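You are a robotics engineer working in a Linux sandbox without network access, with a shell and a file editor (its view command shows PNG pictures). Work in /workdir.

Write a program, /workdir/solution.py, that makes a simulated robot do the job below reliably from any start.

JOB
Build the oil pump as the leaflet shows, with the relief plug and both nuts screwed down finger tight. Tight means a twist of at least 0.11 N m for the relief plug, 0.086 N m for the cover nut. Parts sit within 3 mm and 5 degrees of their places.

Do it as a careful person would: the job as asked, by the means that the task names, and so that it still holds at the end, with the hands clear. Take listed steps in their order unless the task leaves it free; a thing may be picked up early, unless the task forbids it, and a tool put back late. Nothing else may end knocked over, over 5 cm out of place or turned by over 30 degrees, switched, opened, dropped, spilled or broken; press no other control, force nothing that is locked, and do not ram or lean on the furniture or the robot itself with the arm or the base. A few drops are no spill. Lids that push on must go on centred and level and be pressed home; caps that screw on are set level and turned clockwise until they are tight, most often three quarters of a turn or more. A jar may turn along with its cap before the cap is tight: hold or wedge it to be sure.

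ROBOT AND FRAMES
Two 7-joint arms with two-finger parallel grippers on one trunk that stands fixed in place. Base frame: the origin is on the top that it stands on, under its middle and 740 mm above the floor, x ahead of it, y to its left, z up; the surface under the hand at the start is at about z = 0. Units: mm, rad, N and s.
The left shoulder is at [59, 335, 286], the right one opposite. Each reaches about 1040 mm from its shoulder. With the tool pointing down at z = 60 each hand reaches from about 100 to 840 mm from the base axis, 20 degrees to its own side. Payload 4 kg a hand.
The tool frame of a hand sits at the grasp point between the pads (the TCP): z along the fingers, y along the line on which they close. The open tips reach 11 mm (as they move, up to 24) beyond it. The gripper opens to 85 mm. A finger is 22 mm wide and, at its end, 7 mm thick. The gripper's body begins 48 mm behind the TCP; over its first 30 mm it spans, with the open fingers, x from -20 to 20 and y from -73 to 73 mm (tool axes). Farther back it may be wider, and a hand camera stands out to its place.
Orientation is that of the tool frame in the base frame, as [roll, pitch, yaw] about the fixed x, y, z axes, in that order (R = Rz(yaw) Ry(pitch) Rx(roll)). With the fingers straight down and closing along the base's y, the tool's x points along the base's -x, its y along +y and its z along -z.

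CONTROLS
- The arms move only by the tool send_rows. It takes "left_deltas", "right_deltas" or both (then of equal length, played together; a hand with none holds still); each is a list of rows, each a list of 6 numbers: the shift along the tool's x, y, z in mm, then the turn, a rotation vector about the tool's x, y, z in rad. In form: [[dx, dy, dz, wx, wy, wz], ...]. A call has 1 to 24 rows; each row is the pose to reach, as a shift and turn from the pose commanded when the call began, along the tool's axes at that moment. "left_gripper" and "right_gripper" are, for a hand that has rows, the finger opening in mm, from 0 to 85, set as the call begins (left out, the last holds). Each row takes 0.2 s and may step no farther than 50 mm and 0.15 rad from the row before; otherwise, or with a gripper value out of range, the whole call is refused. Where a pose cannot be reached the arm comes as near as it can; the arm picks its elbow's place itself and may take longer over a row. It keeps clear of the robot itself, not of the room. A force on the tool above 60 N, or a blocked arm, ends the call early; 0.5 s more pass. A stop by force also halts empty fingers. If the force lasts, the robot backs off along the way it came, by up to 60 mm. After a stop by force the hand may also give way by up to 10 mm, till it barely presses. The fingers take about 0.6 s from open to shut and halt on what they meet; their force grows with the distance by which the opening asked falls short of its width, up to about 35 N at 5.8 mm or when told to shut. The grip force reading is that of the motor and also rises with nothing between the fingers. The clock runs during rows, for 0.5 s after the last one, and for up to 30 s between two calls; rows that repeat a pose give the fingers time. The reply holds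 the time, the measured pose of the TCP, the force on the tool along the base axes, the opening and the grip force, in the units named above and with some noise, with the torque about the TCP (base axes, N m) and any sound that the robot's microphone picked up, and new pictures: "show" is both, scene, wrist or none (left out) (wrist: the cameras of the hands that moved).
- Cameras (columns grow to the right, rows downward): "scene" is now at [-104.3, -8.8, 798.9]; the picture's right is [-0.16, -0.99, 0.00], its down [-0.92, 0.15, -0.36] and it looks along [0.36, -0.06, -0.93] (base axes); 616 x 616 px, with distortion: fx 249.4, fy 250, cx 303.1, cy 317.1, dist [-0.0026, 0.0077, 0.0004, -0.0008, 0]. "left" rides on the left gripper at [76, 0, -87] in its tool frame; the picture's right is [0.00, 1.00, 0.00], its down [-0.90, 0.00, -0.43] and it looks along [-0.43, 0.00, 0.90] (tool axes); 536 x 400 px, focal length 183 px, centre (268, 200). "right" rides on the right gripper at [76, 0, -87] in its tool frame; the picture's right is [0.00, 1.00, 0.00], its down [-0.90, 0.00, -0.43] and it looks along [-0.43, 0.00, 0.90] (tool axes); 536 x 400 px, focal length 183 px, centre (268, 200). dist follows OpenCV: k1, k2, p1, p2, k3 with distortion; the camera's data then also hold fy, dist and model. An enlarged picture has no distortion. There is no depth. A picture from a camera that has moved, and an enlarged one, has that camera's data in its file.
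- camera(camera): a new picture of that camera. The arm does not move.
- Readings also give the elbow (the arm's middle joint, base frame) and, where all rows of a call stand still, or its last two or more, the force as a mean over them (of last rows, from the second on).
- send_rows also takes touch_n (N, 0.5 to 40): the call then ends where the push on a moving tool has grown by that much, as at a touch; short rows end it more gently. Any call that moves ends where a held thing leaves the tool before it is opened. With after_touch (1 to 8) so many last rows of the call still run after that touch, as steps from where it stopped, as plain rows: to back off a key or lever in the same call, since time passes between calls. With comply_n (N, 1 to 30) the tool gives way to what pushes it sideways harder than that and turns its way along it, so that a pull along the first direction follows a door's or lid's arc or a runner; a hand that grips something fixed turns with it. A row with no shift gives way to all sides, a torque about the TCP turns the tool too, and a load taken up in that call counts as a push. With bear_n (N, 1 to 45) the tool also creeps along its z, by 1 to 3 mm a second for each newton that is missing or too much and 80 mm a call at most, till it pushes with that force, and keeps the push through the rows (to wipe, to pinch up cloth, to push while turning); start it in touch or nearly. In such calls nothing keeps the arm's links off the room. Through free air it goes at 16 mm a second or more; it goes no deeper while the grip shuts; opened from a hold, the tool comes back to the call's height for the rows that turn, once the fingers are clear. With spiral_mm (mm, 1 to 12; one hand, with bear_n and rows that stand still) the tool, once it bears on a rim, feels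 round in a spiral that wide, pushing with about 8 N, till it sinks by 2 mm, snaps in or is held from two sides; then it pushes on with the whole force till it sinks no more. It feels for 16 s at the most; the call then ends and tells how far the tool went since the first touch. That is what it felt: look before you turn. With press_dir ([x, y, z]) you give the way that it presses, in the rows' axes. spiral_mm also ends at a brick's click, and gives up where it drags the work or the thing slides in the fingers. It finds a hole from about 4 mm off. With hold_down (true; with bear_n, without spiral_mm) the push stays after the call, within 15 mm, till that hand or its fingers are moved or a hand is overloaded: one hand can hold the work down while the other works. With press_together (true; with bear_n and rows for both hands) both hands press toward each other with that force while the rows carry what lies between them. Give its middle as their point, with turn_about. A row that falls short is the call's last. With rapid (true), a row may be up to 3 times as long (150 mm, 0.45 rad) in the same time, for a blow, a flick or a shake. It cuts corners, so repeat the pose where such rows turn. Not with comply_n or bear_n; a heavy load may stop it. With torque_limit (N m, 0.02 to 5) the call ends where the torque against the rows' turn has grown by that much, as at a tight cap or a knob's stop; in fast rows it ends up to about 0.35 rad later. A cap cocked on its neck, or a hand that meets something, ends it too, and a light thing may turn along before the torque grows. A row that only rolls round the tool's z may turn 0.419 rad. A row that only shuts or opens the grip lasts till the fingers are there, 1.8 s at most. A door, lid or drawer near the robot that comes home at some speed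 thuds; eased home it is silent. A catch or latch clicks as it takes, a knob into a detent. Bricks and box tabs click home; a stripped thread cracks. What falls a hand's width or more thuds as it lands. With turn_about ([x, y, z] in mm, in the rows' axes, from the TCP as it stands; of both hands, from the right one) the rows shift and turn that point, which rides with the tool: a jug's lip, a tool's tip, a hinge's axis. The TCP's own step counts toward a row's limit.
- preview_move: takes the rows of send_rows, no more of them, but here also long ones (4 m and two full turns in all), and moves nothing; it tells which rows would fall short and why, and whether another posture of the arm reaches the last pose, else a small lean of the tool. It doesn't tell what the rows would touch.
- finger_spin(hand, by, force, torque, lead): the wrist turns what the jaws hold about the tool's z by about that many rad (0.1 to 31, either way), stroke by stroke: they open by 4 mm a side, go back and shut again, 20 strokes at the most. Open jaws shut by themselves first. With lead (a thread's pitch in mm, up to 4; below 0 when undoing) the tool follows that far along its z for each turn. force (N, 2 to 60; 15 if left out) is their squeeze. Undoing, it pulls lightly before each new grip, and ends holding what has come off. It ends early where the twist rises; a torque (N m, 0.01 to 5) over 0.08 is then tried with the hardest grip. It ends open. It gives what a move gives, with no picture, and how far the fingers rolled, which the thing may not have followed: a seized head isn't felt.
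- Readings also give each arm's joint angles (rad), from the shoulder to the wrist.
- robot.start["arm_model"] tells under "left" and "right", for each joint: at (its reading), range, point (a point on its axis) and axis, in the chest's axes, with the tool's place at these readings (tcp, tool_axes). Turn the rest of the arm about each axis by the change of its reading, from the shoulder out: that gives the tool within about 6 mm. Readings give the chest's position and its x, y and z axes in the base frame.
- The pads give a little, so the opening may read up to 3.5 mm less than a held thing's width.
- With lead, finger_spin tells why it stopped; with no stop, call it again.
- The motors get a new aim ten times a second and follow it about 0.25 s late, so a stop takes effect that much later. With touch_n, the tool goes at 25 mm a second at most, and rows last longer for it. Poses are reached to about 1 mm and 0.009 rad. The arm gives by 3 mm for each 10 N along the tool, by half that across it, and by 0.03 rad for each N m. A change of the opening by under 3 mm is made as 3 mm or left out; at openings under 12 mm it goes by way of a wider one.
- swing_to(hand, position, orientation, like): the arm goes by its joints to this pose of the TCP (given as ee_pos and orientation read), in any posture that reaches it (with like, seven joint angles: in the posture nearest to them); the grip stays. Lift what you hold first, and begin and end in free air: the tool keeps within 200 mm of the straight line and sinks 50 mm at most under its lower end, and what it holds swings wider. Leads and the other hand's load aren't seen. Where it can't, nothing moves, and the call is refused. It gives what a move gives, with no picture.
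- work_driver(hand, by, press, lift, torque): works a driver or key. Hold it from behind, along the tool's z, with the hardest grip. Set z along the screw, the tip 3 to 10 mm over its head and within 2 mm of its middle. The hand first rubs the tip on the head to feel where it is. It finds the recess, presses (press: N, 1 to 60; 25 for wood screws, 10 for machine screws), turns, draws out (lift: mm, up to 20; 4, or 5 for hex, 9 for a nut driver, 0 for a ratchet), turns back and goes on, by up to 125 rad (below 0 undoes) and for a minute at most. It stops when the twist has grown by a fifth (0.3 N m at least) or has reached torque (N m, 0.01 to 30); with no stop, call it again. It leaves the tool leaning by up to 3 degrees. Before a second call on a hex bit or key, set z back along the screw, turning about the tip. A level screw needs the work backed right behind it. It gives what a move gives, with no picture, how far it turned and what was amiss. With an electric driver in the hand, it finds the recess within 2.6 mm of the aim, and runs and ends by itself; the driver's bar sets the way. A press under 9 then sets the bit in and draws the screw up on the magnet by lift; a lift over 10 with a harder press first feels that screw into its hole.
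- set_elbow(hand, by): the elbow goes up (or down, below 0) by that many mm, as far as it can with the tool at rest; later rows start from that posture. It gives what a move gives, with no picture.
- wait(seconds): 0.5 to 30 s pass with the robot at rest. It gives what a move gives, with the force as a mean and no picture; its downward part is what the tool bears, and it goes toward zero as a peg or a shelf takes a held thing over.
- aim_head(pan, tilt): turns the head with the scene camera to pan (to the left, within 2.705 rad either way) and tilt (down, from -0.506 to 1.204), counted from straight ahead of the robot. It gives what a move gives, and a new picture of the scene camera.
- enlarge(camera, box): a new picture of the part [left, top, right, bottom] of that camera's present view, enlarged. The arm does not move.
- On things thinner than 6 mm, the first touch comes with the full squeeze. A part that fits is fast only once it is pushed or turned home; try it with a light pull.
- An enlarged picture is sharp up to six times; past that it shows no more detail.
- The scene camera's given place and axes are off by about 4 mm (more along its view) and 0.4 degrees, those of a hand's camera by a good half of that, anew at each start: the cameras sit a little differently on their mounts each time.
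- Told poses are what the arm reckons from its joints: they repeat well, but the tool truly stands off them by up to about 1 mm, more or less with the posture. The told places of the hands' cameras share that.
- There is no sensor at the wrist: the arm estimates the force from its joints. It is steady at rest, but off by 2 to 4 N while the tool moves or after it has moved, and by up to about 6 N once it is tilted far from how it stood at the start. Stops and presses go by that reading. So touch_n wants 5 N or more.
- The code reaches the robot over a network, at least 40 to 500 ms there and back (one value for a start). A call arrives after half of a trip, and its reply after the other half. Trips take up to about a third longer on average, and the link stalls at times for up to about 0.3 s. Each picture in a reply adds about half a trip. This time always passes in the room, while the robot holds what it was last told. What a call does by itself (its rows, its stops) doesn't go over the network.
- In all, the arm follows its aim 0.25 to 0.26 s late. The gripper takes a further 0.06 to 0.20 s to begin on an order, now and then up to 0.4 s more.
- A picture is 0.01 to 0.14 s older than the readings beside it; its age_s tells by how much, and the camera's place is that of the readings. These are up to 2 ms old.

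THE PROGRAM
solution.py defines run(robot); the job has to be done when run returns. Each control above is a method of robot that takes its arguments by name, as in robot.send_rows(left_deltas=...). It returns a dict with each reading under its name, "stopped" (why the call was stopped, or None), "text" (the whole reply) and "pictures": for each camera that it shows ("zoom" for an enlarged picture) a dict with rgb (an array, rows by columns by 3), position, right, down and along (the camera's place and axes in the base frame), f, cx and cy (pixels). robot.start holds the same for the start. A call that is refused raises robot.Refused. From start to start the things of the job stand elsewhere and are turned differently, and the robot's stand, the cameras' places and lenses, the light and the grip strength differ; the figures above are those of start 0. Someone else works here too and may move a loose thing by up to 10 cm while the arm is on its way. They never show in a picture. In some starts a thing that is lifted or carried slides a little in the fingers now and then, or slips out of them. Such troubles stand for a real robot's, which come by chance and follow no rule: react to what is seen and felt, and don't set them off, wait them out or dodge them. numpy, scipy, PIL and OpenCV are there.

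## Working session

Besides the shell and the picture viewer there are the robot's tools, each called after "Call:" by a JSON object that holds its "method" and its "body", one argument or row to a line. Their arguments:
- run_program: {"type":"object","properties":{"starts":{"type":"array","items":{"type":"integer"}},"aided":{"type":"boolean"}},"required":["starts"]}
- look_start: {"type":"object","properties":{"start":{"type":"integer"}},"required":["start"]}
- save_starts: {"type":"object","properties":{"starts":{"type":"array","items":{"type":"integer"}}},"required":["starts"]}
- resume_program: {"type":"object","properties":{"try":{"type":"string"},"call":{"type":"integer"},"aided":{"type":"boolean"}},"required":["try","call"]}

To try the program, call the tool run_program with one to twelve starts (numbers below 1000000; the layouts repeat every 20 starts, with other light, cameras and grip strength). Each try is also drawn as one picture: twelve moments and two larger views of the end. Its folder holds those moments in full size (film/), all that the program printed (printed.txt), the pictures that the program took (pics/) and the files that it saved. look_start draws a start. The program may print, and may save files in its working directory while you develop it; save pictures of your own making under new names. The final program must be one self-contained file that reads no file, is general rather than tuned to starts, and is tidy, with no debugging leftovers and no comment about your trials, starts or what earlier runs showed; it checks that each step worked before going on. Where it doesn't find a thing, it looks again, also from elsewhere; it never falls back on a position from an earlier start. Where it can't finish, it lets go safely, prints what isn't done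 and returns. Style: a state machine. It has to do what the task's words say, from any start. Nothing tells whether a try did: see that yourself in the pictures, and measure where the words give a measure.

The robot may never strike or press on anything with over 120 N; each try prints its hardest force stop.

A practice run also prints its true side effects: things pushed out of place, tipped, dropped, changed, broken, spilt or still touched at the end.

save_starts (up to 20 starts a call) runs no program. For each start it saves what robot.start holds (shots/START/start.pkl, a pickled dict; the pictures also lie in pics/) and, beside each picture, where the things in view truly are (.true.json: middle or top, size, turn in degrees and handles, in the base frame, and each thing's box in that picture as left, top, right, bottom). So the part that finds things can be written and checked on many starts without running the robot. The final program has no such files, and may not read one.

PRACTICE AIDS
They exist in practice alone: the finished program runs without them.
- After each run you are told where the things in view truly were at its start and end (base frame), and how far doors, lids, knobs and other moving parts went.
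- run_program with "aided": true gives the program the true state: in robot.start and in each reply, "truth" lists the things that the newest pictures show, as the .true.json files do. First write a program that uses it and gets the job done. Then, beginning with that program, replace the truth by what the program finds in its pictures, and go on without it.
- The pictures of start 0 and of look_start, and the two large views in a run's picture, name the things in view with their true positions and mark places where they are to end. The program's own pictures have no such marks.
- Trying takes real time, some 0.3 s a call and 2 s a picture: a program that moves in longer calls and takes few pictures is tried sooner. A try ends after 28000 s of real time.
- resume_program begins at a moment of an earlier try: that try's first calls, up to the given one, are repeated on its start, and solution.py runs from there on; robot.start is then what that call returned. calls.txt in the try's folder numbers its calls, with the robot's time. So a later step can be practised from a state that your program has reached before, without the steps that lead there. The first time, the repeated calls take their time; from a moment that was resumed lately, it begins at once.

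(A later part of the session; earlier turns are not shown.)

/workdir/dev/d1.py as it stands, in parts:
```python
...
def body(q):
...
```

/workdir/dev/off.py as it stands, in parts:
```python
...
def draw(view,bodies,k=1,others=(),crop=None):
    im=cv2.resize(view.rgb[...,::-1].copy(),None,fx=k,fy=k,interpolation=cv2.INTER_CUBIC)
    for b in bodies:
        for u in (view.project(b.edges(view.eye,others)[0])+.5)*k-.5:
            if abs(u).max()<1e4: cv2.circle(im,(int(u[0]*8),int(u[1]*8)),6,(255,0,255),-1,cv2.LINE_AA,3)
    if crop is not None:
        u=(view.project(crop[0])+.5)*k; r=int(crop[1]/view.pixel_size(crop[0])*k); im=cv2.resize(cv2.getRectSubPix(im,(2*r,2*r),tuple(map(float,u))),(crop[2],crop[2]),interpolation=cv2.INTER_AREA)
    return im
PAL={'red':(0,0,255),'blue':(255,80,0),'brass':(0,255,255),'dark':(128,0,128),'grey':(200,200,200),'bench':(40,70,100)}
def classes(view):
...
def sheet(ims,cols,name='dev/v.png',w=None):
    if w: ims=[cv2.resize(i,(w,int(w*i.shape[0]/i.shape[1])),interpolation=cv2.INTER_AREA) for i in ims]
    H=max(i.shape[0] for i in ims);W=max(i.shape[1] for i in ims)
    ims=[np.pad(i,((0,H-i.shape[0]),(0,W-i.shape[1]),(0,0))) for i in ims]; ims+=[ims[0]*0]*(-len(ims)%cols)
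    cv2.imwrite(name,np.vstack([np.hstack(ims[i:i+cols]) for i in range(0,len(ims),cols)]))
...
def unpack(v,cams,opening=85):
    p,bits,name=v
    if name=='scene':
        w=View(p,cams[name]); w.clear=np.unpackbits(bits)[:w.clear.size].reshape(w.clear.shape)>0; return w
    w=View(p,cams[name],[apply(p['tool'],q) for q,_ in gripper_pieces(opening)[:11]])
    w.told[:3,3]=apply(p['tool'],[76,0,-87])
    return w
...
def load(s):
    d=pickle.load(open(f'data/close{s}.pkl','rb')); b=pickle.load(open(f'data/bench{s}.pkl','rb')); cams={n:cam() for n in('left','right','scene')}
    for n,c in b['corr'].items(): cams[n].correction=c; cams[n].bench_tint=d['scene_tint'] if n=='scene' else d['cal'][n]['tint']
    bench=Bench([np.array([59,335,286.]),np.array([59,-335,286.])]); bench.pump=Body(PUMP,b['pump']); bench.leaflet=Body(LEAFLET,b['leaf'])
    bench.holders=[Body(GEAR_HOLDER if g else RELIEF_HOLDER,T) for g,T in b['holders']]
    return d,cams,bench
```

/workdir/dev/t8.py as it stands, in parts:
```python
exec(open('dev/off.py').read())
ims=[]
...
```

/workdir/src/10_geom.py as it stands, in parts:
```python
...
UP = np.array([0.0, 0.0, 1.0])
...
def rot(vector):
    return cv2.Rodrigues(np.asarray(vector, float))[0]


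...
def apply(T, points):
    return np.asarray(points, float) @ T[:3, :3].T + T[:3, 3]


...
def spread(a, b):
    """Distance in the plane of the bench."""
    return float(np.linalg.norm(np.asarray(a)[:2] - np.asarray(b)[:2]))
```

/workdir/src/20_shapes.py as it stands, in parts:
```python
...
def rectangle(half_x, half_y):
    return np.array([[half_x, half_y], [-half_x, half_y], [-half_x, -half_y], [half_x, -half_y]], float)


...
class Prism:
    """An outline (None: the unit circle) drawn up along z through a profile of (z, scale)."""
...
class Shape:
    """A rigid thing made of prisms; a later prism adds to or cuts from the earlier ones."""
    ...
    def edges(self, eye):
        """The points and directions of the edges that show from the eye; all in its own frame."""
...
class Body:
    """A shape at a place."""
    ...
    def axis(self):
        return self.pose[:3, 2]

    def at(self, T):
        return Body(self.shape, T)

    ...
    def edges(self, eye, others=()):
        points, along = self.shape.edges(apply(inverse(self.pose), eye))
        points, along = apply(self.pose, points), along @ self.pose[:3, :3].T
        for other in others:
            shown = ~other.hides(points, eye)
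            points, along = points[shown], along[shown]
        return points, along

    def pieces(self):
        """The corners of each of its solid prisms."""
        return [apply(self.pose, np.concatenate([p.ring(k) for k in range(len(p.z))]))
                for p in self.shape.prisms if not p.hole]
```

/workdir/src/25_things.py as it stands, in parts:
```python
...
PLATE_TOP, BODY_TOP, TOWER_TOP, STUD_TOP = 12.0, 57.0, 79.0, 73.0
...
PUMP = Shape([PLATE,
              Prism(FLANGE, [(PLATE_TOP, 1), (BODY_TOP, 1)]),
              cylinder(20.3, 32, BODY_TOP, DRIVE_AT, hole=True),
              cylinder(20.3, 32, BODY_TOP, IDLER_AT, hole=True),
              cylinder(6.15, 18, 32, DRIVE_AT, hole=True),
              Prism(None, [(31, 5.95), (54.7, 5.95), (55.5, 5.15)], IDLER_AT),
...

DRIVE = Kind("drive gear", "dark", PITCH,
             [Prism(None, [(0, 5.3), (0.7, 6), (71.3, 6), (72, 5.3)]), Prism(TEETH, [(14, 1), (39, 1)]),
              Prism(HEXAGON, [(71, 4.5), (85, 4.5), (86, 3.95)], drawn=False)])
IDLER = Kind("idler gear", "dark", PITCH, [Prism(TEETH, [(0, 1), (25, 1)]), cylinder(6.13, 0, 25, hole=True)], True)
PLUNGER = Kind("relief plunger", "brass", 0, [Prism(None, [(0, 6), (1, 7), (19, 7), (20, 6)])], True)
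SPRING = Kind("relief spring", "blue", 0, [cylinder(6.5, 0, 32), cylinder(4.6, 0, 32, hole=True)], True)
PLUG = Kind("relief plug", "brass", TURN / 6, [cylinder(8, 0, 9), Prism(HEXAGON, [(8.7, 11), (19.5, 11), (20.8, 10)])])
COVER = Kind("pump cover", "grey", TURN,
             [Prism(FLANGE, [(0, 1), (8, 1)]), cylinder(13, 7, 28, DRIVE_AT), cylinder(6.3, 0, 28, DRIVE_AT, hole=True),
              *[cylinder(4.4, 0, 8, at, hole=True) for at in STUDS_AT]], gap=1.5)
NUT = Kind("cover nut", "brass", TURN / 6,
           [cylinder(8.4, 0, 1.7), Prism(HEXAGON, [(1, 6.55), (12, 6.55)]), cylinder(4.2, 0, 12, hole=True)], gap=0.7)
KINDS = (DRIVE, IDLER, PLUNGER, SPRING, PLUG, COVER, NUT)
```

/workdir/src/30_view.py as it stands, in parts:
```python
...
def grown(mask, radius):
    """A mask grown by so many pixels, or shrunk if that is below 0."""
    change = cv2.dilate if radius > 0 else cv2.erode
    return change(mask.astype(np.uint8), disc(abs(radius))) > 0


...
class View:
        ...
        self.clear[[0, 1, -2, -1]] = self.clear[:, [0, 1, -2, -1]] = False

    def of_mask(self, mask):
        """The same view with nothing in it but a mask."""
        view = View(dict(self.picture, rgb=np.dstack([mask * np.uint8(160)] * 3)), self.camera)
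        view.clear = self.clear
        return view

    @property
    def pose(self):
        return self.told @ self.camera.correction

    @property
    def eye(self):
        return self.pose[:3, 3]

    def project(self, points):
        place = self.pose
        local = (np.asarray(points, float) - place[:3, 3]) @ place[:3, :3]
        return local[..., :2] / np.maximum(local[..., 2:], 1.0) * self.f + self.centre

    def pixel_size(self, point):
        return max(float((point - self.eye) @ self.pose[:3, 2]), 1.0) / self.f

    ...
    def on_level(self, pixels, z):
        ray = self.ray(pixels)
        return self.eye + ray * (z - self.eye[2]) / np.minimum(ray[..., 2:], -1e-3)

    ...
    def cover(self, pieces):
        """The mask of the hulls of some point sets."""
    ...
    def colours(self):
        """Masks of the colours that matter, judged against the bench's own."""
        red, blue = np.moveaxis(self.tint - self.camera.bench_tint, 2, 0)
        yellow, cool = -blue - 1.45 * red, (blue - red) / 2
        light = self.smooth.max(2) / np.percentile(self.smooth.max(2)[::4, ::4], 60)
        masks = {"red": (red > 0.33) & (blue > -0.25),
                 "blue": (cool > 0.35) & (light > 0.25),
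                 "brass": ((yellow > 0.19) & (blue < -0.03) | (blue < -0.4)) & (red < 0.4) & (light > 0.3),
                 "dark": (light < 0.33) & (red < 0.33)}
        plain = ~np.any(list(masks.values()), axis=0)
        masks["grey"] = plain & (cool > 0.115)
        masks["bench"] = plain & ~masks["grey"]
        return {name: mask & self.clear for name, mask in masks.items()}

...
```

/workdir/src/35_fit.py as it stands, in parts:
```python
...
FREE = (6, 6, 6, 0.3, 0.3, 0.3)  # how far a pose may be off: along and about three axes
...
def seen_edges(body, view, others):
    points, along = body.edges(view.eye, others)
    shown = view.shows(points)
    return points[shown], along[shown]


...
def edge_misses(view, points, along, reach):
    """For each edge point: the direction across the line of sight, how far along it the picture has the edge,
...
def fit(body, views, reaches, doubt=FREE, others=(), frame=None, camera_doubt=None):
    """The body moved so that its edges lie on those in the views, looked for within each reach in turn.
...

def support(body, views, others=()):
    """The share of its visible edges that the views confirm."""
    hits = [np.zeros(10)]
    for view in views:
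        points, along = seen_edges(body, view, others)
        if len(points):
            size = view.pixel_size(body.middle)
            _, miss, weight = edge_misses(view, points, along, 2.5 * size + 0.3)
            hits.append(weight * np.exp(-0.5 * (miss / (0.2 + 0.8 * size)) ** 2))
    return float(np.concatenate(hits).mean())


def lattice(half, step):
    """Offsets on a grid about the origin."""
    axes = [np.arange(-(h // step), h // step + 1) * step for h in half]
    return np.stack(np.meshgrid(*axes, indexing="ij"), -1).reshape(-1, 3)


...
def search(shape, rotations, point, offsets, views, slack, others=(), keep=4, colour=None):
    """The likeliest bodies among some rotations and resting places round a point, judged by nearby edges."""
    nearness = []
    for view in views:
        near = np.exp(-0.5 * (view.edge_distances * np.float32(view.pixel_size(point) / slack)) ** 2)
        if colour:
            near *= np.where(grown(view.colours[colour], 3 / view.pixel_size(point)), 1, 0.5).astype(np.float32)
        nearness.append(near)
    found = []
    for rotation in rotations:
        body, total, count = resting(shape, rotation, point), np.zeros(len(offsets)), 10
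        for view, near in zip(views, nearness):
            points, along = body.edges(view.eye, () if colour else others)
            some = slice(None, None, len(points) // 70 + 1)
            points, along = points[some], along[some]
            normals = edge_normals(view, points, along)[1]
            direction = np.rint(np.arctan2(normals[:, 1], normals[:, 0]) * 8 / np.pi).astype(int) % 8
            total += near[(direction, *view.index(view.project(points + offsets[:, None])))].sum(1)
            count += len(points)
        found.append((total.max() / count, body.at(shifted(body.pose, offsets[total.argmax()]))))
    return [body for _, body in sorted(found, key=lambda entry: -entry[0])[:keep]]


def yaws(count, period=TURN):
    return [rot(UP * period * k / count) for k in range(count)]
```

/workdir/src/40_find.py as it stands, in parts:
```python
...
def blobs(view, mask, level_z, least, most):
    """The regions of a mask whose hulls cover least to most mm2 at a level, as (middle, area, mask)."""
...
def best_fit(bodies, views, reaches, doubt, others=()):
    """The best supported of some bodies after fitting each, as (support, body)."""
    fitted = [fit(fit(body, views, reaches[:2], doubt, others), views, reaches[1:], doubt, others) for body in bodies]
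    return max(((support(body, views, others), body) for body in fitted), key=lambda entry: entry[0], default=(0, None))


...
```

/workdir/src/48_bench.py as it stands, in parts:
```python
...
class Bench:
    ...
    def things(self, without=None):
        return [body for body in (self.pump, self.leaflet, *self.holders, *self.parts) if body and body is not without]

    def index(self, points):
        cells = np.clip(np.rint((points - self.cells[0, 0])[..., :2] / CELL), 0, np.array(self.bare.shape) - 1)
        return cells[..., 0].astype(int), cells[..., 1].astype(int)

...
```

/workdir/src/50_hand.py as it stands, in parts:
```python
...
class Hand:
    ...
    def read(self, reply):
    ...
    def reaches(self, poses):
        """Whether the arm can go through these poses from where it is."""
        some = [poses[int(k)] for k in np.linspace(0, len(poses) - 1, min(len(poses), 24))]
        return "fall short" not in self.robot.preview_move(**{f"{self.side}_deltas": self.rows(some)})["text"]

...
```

View /workdir/dev/v.png

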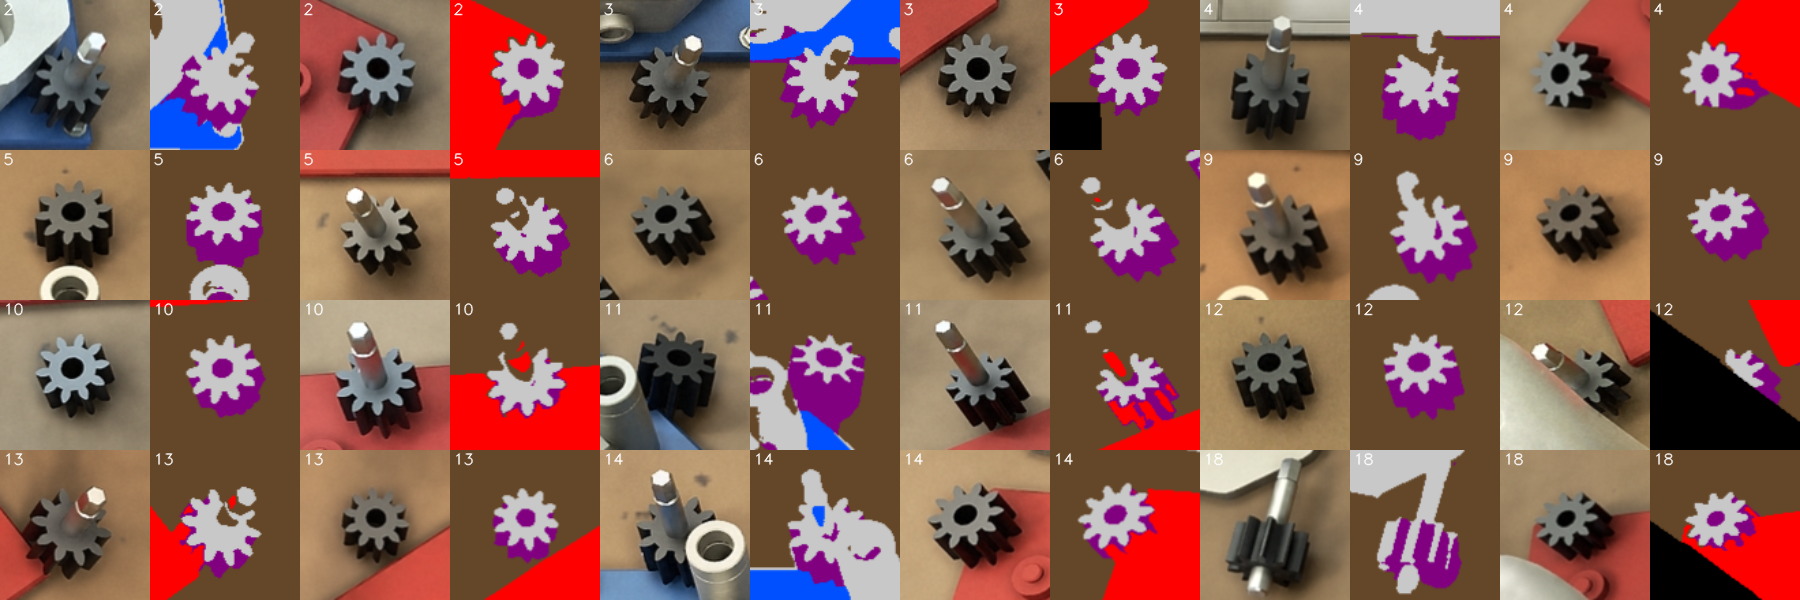

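```bash
cd /workdir && cat > dev/ed.py <<'E'
def sub(f,a,b):
    s=open(f).read(); assert s.count(a)==1,(f,a,s.count(a)); open(f,'w').write(s.replace(a,b))
def cut(f,a,b,new):
    s=open(f).read(); i=s.index(a); j=s.index(b,i) if b else len(s); open(f,'w').write(s[:i]+new+s[j:])
E
python3 - <<'E'
exec(open('/workdir/dev/ed.py').read())
f='src/30_view.py'
cut(f,'''        masks = {"red"''','''        return {name: mask & self.clear''','''        masks = {"red": (red > 0.33) & (blue > -0.25),
                 "blue": (cool > 0.35) & (light > 0.25),
                 "brass": ((yellow > 0.19) & (blue < -0.03) | (blue < -0.4)) & (red < 0.4) & (light > 0.3)}
        plain = ~np.any(list(masks.values()), axis=0)
        masks["grey"] = plain & ((cool > 0.115) | (light < 0.33))
        masks["bench"] = plain & ~masks["grey"]
''')
sub('src/25_things.py','"drive gear", "dark"','"drive gear", "grey"'); sub('src/25_things.py','"idler gear", "dark"','"idler gear", "grey"')
f='src/35_fit.py'
cut(f,'def support','def lattice','''def confirmed(body, views, others=()):
    """For each visible edge point of a body, how well the views confirm it: from 0 to 1."""
    hits = [np.zeros(10)]
    for view in views:
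        points, along = seen_edges(body, view, others)
        if len(points):
            size = view.pixel_size(body.middle)
            _, miss, weight = edge_misses(view, points, along, 2.5 * size + 0.3)
            hits.append(weight * np.exp(-0.5 * (miss / (0.2 + 0.8 * size)) ** 2))
    return np.concatenate(hits)


def support(body, views, others=()):
    return float(confirmed(body, views, others).mean())


def refined(body, views, reaches, doubt=FREE, others=()):
    """A fit in two passes, since the edges that show change as the body moves."""
    return fit(fit(body, views, reaches[:2], doubt, others), views, reaches[1:], doubt, others)


''')
sub('src/40_find.py','[fit(fit(body, views, reaches[:2], doubt, others), views, reaches[1:], doubt, others) for body in bodies]','[refined(body, views, reaches, doubt, others) for body in bodies]')
E
cat > src/42_parts.py <<'E'
# ----------------------------------------------------------------------------- finding the parts

# Parts that look alike from afar, with the area that they cover and the height of its middle.
LOOKALIKES = (((PLUNGER, PLUG, NUT), 250, 12), ((DRIVE, IDLER), 1400, 25), ((SPRING,), 350, 15), ((COVER,), 7500, 8))
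CLOSE = (3, 2, 1.2, 0.8, 0.6)  # the reaches of a fit in close views


@dataclass(eq=False)
class Spot:
    """A place where one of some kinds of part may be, within reach of its middle."""
    kinds: tuple
    middle: np.ndarray
    merit: float
    reach: float = 20.0


def spots_in(view, bench, wanted):
    """The patches in a view that no known thing accounts for and that may be parts of the wanted kinds."""
    size = view.pixel_size(view.on_level(view.size / 2, 0))

    def area_of(pieces, margin):
        return grown(view.cover(pieces), margin / size)

    plate, metal = area_of(bench.pump.pieces()[:1], 3), area_of(bench.pump.pieces()[1:], 2)
    known = area_of([piece for body in bench.parts + bench.robot + [bench.leaflet] if body for piece in body.pieces()], 3)
    plain = view.colours["bench"] | view.colours["red"] | plate | metal | known | ~view.clear
    for kinds, usual, height in LOOKALIKES:
        if not set(kinds) & set(wanted):
            continue
        colour = kinds[0].colour
        mask = view.colours[colour] & ~known & {"brass": True, "grey": ~metal, "blue": ~plate & ~metal}[colour]
        thin = np.sqrt(usual) / (9 if colour == "grey" else 12) / size
        mask = grown(grown(grown(grown(mask, 1.5 / size), -1.5 / size), -thin), thin)
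        for middle, area, region in blobs(view, mask, height, usual / 8, usual * 3.5):
            around = grown(region, 16 / size) & ~grown(region, 8 / size)
            merit = (plain[around].mean() ** 3 * min(1.0, area / usual) ** 0.5
                     * np.exp(-(spread(middle, bench.pump.middle) / 560) ** 4))
            if merit > 0.1 and middle[0] > -20:
                yield Spot(kinds, middle, merit, 20.0 if area > 0.6 * usual else 12 + np.sqrt(usual) / 2)


def attitudes(kind, tilts):
    """The rotations of a part with its axis at some tilts from the vertical."""
    rotations = []
    for tilt in tilts:
        if tilt in (0, np.pi):
            turns = yaws(int(kind.period * kind.radius / 5) + 3, kind.period) if kind.period else [np.eye(3)]
            rotations += [turn @ rot([0, tilt, 0]) for turn in turns]
        elif kind is not COVER and (tilt < 1.7 or not kind.two_ended):
            spins = yaws(int(kind.period / 0.3), kind.period) if kind.period else [np.eye(3)]
            rotations += [turn @ rot([0, tilt, 0]) @ spin for turn in yaws(12 if tilt < 0.5 else 24) for spin in spins]
    return rotations


def colour_share(part, views, others):
    """The share of the part's outline in the views that has its colour."""
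    shares = []
    for view in views:
        points = seen_edges(part, view, others)[0]
        coloured = grown(view.colours[part.shape.colour], 2 / view.pixel_size(part.middle))
        shares.extend(coloured[view.index(view.project(points))])
    return float(np.mean(shares or [0]))


def recognise(spot, views, bench):
    """The part that the views show at a spot, or None. Of several that fit, the one with the most edge confirmed."""
    others = bench.near(spot.middle, spot.reach + 60)
    levels = [0.0, 11.0] + [BODY_TOP + 4] * (spread(spot.middle, bench.pump.middle) < 80)
    found = []
    for tilts in ((0, 0.38, 1.66, np.pi), (0.8, 1.25, 2.1, 2.7)):
        for kind, tilt in itertools.product(spot.kinds, tilts):
            flat = lattice((spot.reach, spot.reach, 0), 2 if kind.radius < 40 else 3)
            offsets = np.concatenate([flat + UP * z for z in levels])
            for guess in search(kind, attitudes(kind, [tilt]), spot.middle * [1, 1, 0], offsets, views, 1.5, keep=3,
                                colour=kind.colour):
                part = refined(guess, views, CLOSE, FREE, others)
                hits = confirmed(part, views, others)
                if hits.mean() > 0.47 and part.lowest > -4 and colour_share(part, views, others) > 0.3:
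                    found.append((np.sum(hits - 0.4) * kind.gap, hits.mean(), part))
        if found and max(found, key=lambda entry: entry[0])[1] > 0.55:
            break
    return max(found, key=lambda entry: entry[0])[2] if found else None
E
python3 - <<'E'
exec(open('/workdir/dev/ed.py').read())
sub('src/20_shapes.py','''    def at(self, T):''','''    @property
    def lowest(self):
        return float(apply(self.pose, self.shape.corners)[:, 2].min())

    def at(self, T):''')
sub('src/48_bench.py','''    def index(self, points):''','''    def near(self, point, reach, without=None):
        return [body for body in self.things(without) if spread(body.middle, point) < body.shape.radius + reach]

    def index(self, points):''')
sub('src/35_fit.py','points, along = body.edges(view.eye, () if colour else others)','points, along = body.edges(view.eye, others)')
sub('dev/off.py',",'dark':(128,0,128)","")
E
cat > dev/t6.py <<'E'
exec(open('dev/off.py').read())
np.set_printoptions(precision=0,suppress=True,linewidth=200)
for s in map(int,sys.argv[1:]):
    d,cams,bench=load(s); tiles=[unpack(t,cams) for t in d['tiles']]; wide=unpack(d['wide'],cams); t0=time.time()
    cal=[unpack(v,cams) for v in list(d['cal'].values())[0]['views']]
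    sp=sorted([p for v in tiles+cal for p in spots_in(v,bench,KINDS)],key=lambda p:-p.merit); keep=[]
    for p in sp:
        if not any(q.kinds==p.kinds and spread(p.middle,q.middle)<20 for q in keep): keep.append(p)
    out=[]; used=set()
    for t,vs in d['parts']:
        k=[k for k in KINDS if k.name==t['name']][0]
        m=[p for p in keep if k in p.kinds and spread(p.middle,t['centre'])<30]; used|=set(m)
        o=t['name'].split()[-1][:4]+(f' {m[0].merit:.2f}/{spread(m[0].middle,t["centre"]):.0f}' if m else ' MISSING')
        vs=[unpack(v,cams) for v in vs]; t1=time.time()
        b=recognise(m[0] if m else Spot([x for x,_,_ in LOOKALIKES if k in x][0],np.array(t['centre']),1),vs,bench)
        if b is None: o+=' NONE'
        else:
            e=b.middle-t['centre']; tilt=np.degrees(np.arccos(b.axis[2]))
            if b.shape is not k or np.linalg.norm(e)>2.5 or min(abs(tilt-t['tilt']),abs(180-tilt-t['tilt']) if k.two_ended else 99)>5: o+=f' BAD {b.shape.name} {e} {tilt:.0f}'
            o+=f' c{colour_share(b,vs,[bench.pump]):.1f}'
        out.append(o)
    print(s,f'{time.time()-t0:.0f}s',', '.join(out)); print('    false:',[(p.kinds[0].name[-5:],round(float(p.merit),2),*map(int,p.middle[:2])) for p in keep if p not in used][:9],flush=True)
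E
export OMP_NUM_THREADS=1; (python3 dev/t6.py 2 3 4 5 6 9 > /tmp/a.txt 2>&1 &  python3 dev/t6.py 10 11 12 13 14 18 > /tmp/b.txt 2>&1; wait); cat /tmp/a.txt /tmp/b.txt
```

```text
2 31s nut 0.97/7 c1.0, plug 0.98/12 c1.0, nut 1.00/8 c1.0, gear 1.00/15 c1.0, plun 1.00/2 c1.0, gear 0.88/12 c0.8, cove 0.98/3 c0.9, spri MISSING c1.0
    false: [(' gear', 1.0, 356, -43), (' gear', 0.75, 353, -102), (' gear', 0.59, 61, -541), ('cover', 0.47, 363, -28), ('cover', 0.37, 172, -81), (' gear', 0.35, 359, -197), ('cover', 0.11, 729, 360)]
3 30s nut MISSING c1.0, plug 1.00/5 c0.9, gear 0.98/4 c1.0, plun 0.99/1 c1.0, spri MISSING c1.0, nut 1.00/6 c1.0, gear 0.88/4 c1.0, cove 0.94/2 c1.0
    false: [(' gear', 0.78, 388, 35), ('cover', 0.56, 792, -53), (' gear', 0.54, 76, -603), ('cover', 0.41, 210, -201), ('cover', 0.37, 147, -59), (' gear', 0.35, 342, -98)]
4 28s spri 0.91/1 c1.0, nut 0.96/2 c1.0, gear 0.90/2 c1.0, plug 1.00/2 c1.0, nut 1.00/5 c1.0, plun 0.99/2 c1.0, cove 0.90/1 c0.9, gear 0.83/5 c0.8
    false: [(' gear', 0.95, 515, 217), (' gear', 0.77, 475, 271), ('cover', 0.52, 790, 192), ('cover', 0.5, 529, 221), (' gear', 0.48, 119, -50), (' gear', 0.45, 359, 103), ('cover', 0.39, 457, -100), ('cover', 0.28, 278, 341), (' gear', 0.22, 432, 642)]
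5 27s plun 0.93/1 c1.0, nut 0.99/3 c1.0, nut 1.00/2 c1.0, plug 1.00/1 c1.0, gear 1.00/9 c1.0, spri 0.99/5 c1.0, gear 0.85/2 c1.0, cove 0.85/1 c1.0
    false: [(' gear', 1.0, 342, 91), (' gear', 0.81, 545, 224), (' gear', 0.55, 270, -34), ('cover', 0.51, 336, 100), ('cover', 0.43, 451, 31), (' gear', 0.4, 737, 257), ('cover', 0.36, 196, 214), ('cover', 0.35, 559, 229), (' gear', 0.2, 728, 328)]
6 26s nut 0.89/17 c1.0, plug 0.94/2 c1.0, plun 1.00/1 c0.9, spri 1.00/2 c1.0, cove 0.95/3 c1.0, gear 0.94/9 c1.0, gear 0.91/1 c1.0, nut 0.99/8 c1.0
    false: [(' gear', 0.99, 339, 245), (' gear', 0.88, 343, 213), (' gear', 0.76, 262, 86), ('cover', 0.57, 680, 281), (' gear', 0.46, 54, 523), ('cover', 0.41, 397, 361), ('cover', 0.37, 337, 398), (' gear', 0.12, 354, -492)]
9 29s nut 0.91/4 c1.0, spri 0.96/1 c1.0, plug 1.00/13 c0.9, nut 1.00/4 c1.0, gear 1.00/2 c1.0, gear 0.98/11 c1.0, cove 0.89/2 c1.0, plun 0.58/5 BAD relief plunger [-1. -0. -3.] 178 c1.0
    false: [(' gear', 0.9, 342, 478), ('cover', 0.47, 342, 250), ('cover', 0.44, 383, 399), ('cover', 0.4, 360, 231), ('cover', 0.4, 683, 449), ('cover', 0.39, 351, 489), ('cover', 0.38, 338, 225), ('cover', 0.12, 667, -246), (' gear', 0.1, 349, -393)]
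10 32s plug 1.00/2 c1.0, plun 0.99/1 c1.0, spri 0.99/1 c1.0, nut 1.00/2 c1.0, nut 1.00/7 c1.0, gear 0.98/27 c1.0, gear 0.78/10 c0.6, cove 0.81/2 c1.0
    false: [(' gear', 0.92, 366, -7), (' gear', 0.85, 377, -106), (' gear', 0.46, 552, 134), ('cover', 0.46, 188, 132), (' gear', 0.41, 751, 164), ('cover', 0.4, 360, 0), (' gear', 0.24, 766, 139)]
11 29s nut 0.96/3 c1.0, spri 0.83/1 c1.0, gear 1.00/7 c1.0, plug 0.99/8 c0.9, cove 0.81/1 c1.0, nut 1.00/4 c1.0, plun 1.00/2 c0.9, gear 0.62/8 c0.9
    false: [(' gear', 0.78, 9, 438), (' gear', 0.61, 735, 74), (' gear', 0.53, 371, 270), ('cover', 0.44, 390, 161), ('cover', 0.34, 12, 448), (' gear', 0.29, 712, 79)]
12 27s plun 0.87/2 c1.0, plug 0.90/2 c1.0, nut 0.92/3 c1.0, nut 0.98/2 c1.0, spri 0.99/2 c1.0, gear 0.99/10 c1.0, cove 0.93/2 c1.0, gear 0.53/11 c1.0
    false: [(' gear', 1.0, 340, 190), (' gear', 0.96, 435, 351), (' gear', 0.74, 494, 323), ('cover', 0.55, 446, 358), ('cover', 0.54, 791, 275), ('cover', 0.52, 335, 199), (' gear', 0.48, 55, 531), ('cover', 0.44, 476, 202), (' gear', 0.23, 441, 735)]
13 27s spri 0.95/10 c1.0, plug 0.75/0 c1.0, nut 0.78/7 c1.0, nut 1.00/2 c1.0, plun 1.00/2 c1.0, gear 0.96/6 c0.9, gear 0.93/5 c1.0, cove 0.76/1 c0.9
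    false: [(' gear', 0.57, 222, -77), ('cover', 0.54, 712, 157), ('cover', 0.46, 134, -218), ('cover', 0.39, 194, -56), (' gear', 0.23, 241, 396), ('cover', 0.12, 483, 373)]
14 27s spri 0.81/1 c1.0, nut 0.99/4 c1.0, plug 0.99/2 c1.0, plun 0.99/2 c0.9, gear 0.89/5 c1.0, nut 1.00/4 c1.0, cove 0.90/1 c1.0, gear 0.80/4 c0.7
    false: [(' gear', 0.94, 320, 174), (' gear', 0.77, 385, 365), ('cover', 0.76, 316, 183), ('cover', 0.58, 734, 257), ('cover', 0.47, 372, 153), (' gear', 0.44, 144, 34), ('cover', 0.34, 396, 372), ('cover', 0.32, 324, 433), (' gear', 0.19, 410, 736)]
18 28s nut 0.88/4 c1.0, spri 0.92/4 c1.0, nut 1.00/3 c1.0, plug 1.00/10 c0.9, plun 0.99/1 c1.0, gear MISSING c0.9, cove 0.83/3 c1.0, gear 0.85/2 c0.8
    false: [(' gear', 0.61, 314, 368), (' gear', 0.57, 57, 525), ('cover', 0.39, 336, 406), ('cover', 0.35, 262, 488), ('cover', 0.33, 402, 423), (' gear', 0.18, 391, -447), (' gear', 0.18, 735, -77), (' gear', 0.17, 290, -435), (' gear', 0.14, 438, 784)]
```

```bash
cd /workdir && cat > dev/t9.py <<'E'
exec(open('dev/off.py').read())
RIB=Shape(COVER.prisms+[Prism(rectangle(20,2.5),[(8,1),(14,1)],(16,0))],1.0)
P2=Shape([Prism(p.outline if not p.round else None,list(zip(p.z,p.scale)),p.at,p.hole) for p in PUMP.prisms if p.scale.max()!=7.3],1.5)
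ims=[]
d,cams,bench=load(13)
t,vs=[p for p in d['parts'] if 'cover'==p[0]['name'][-5:]][0]; vs=[unpack(v,cams) for v in vs]
b=recognise(Spot((COVER,),np.array(t['centre']),1),vs,bench)
for v in vs: ims.append(draw(v,[Body(RIB,b.pose)],2,(),(b.middle,50,600)))
d,cams,bench=load(3)
t,vs=[p for p in d['parts'] if 'spring' in p[0]['name']][0]; vs=[unpack(v,cams) for v in vs]
for v in vs[::2]: ims.append(draw(v,[Body(P2,bench.pump.pose)],2,(),(np.array(t['centre']),45,600)))
d,cams,bench=load(9); v=unpack(d['cal']['right']['views'][2],cams); ims.append(draw(v,[Body(P2,bench.pump.pose)],2,(),(apply(bench.pump.pose,[0,-40,40]),50,600)))
sheet(ims,3)
E
python3 dev/t9.py
```

```text
(no output)
```

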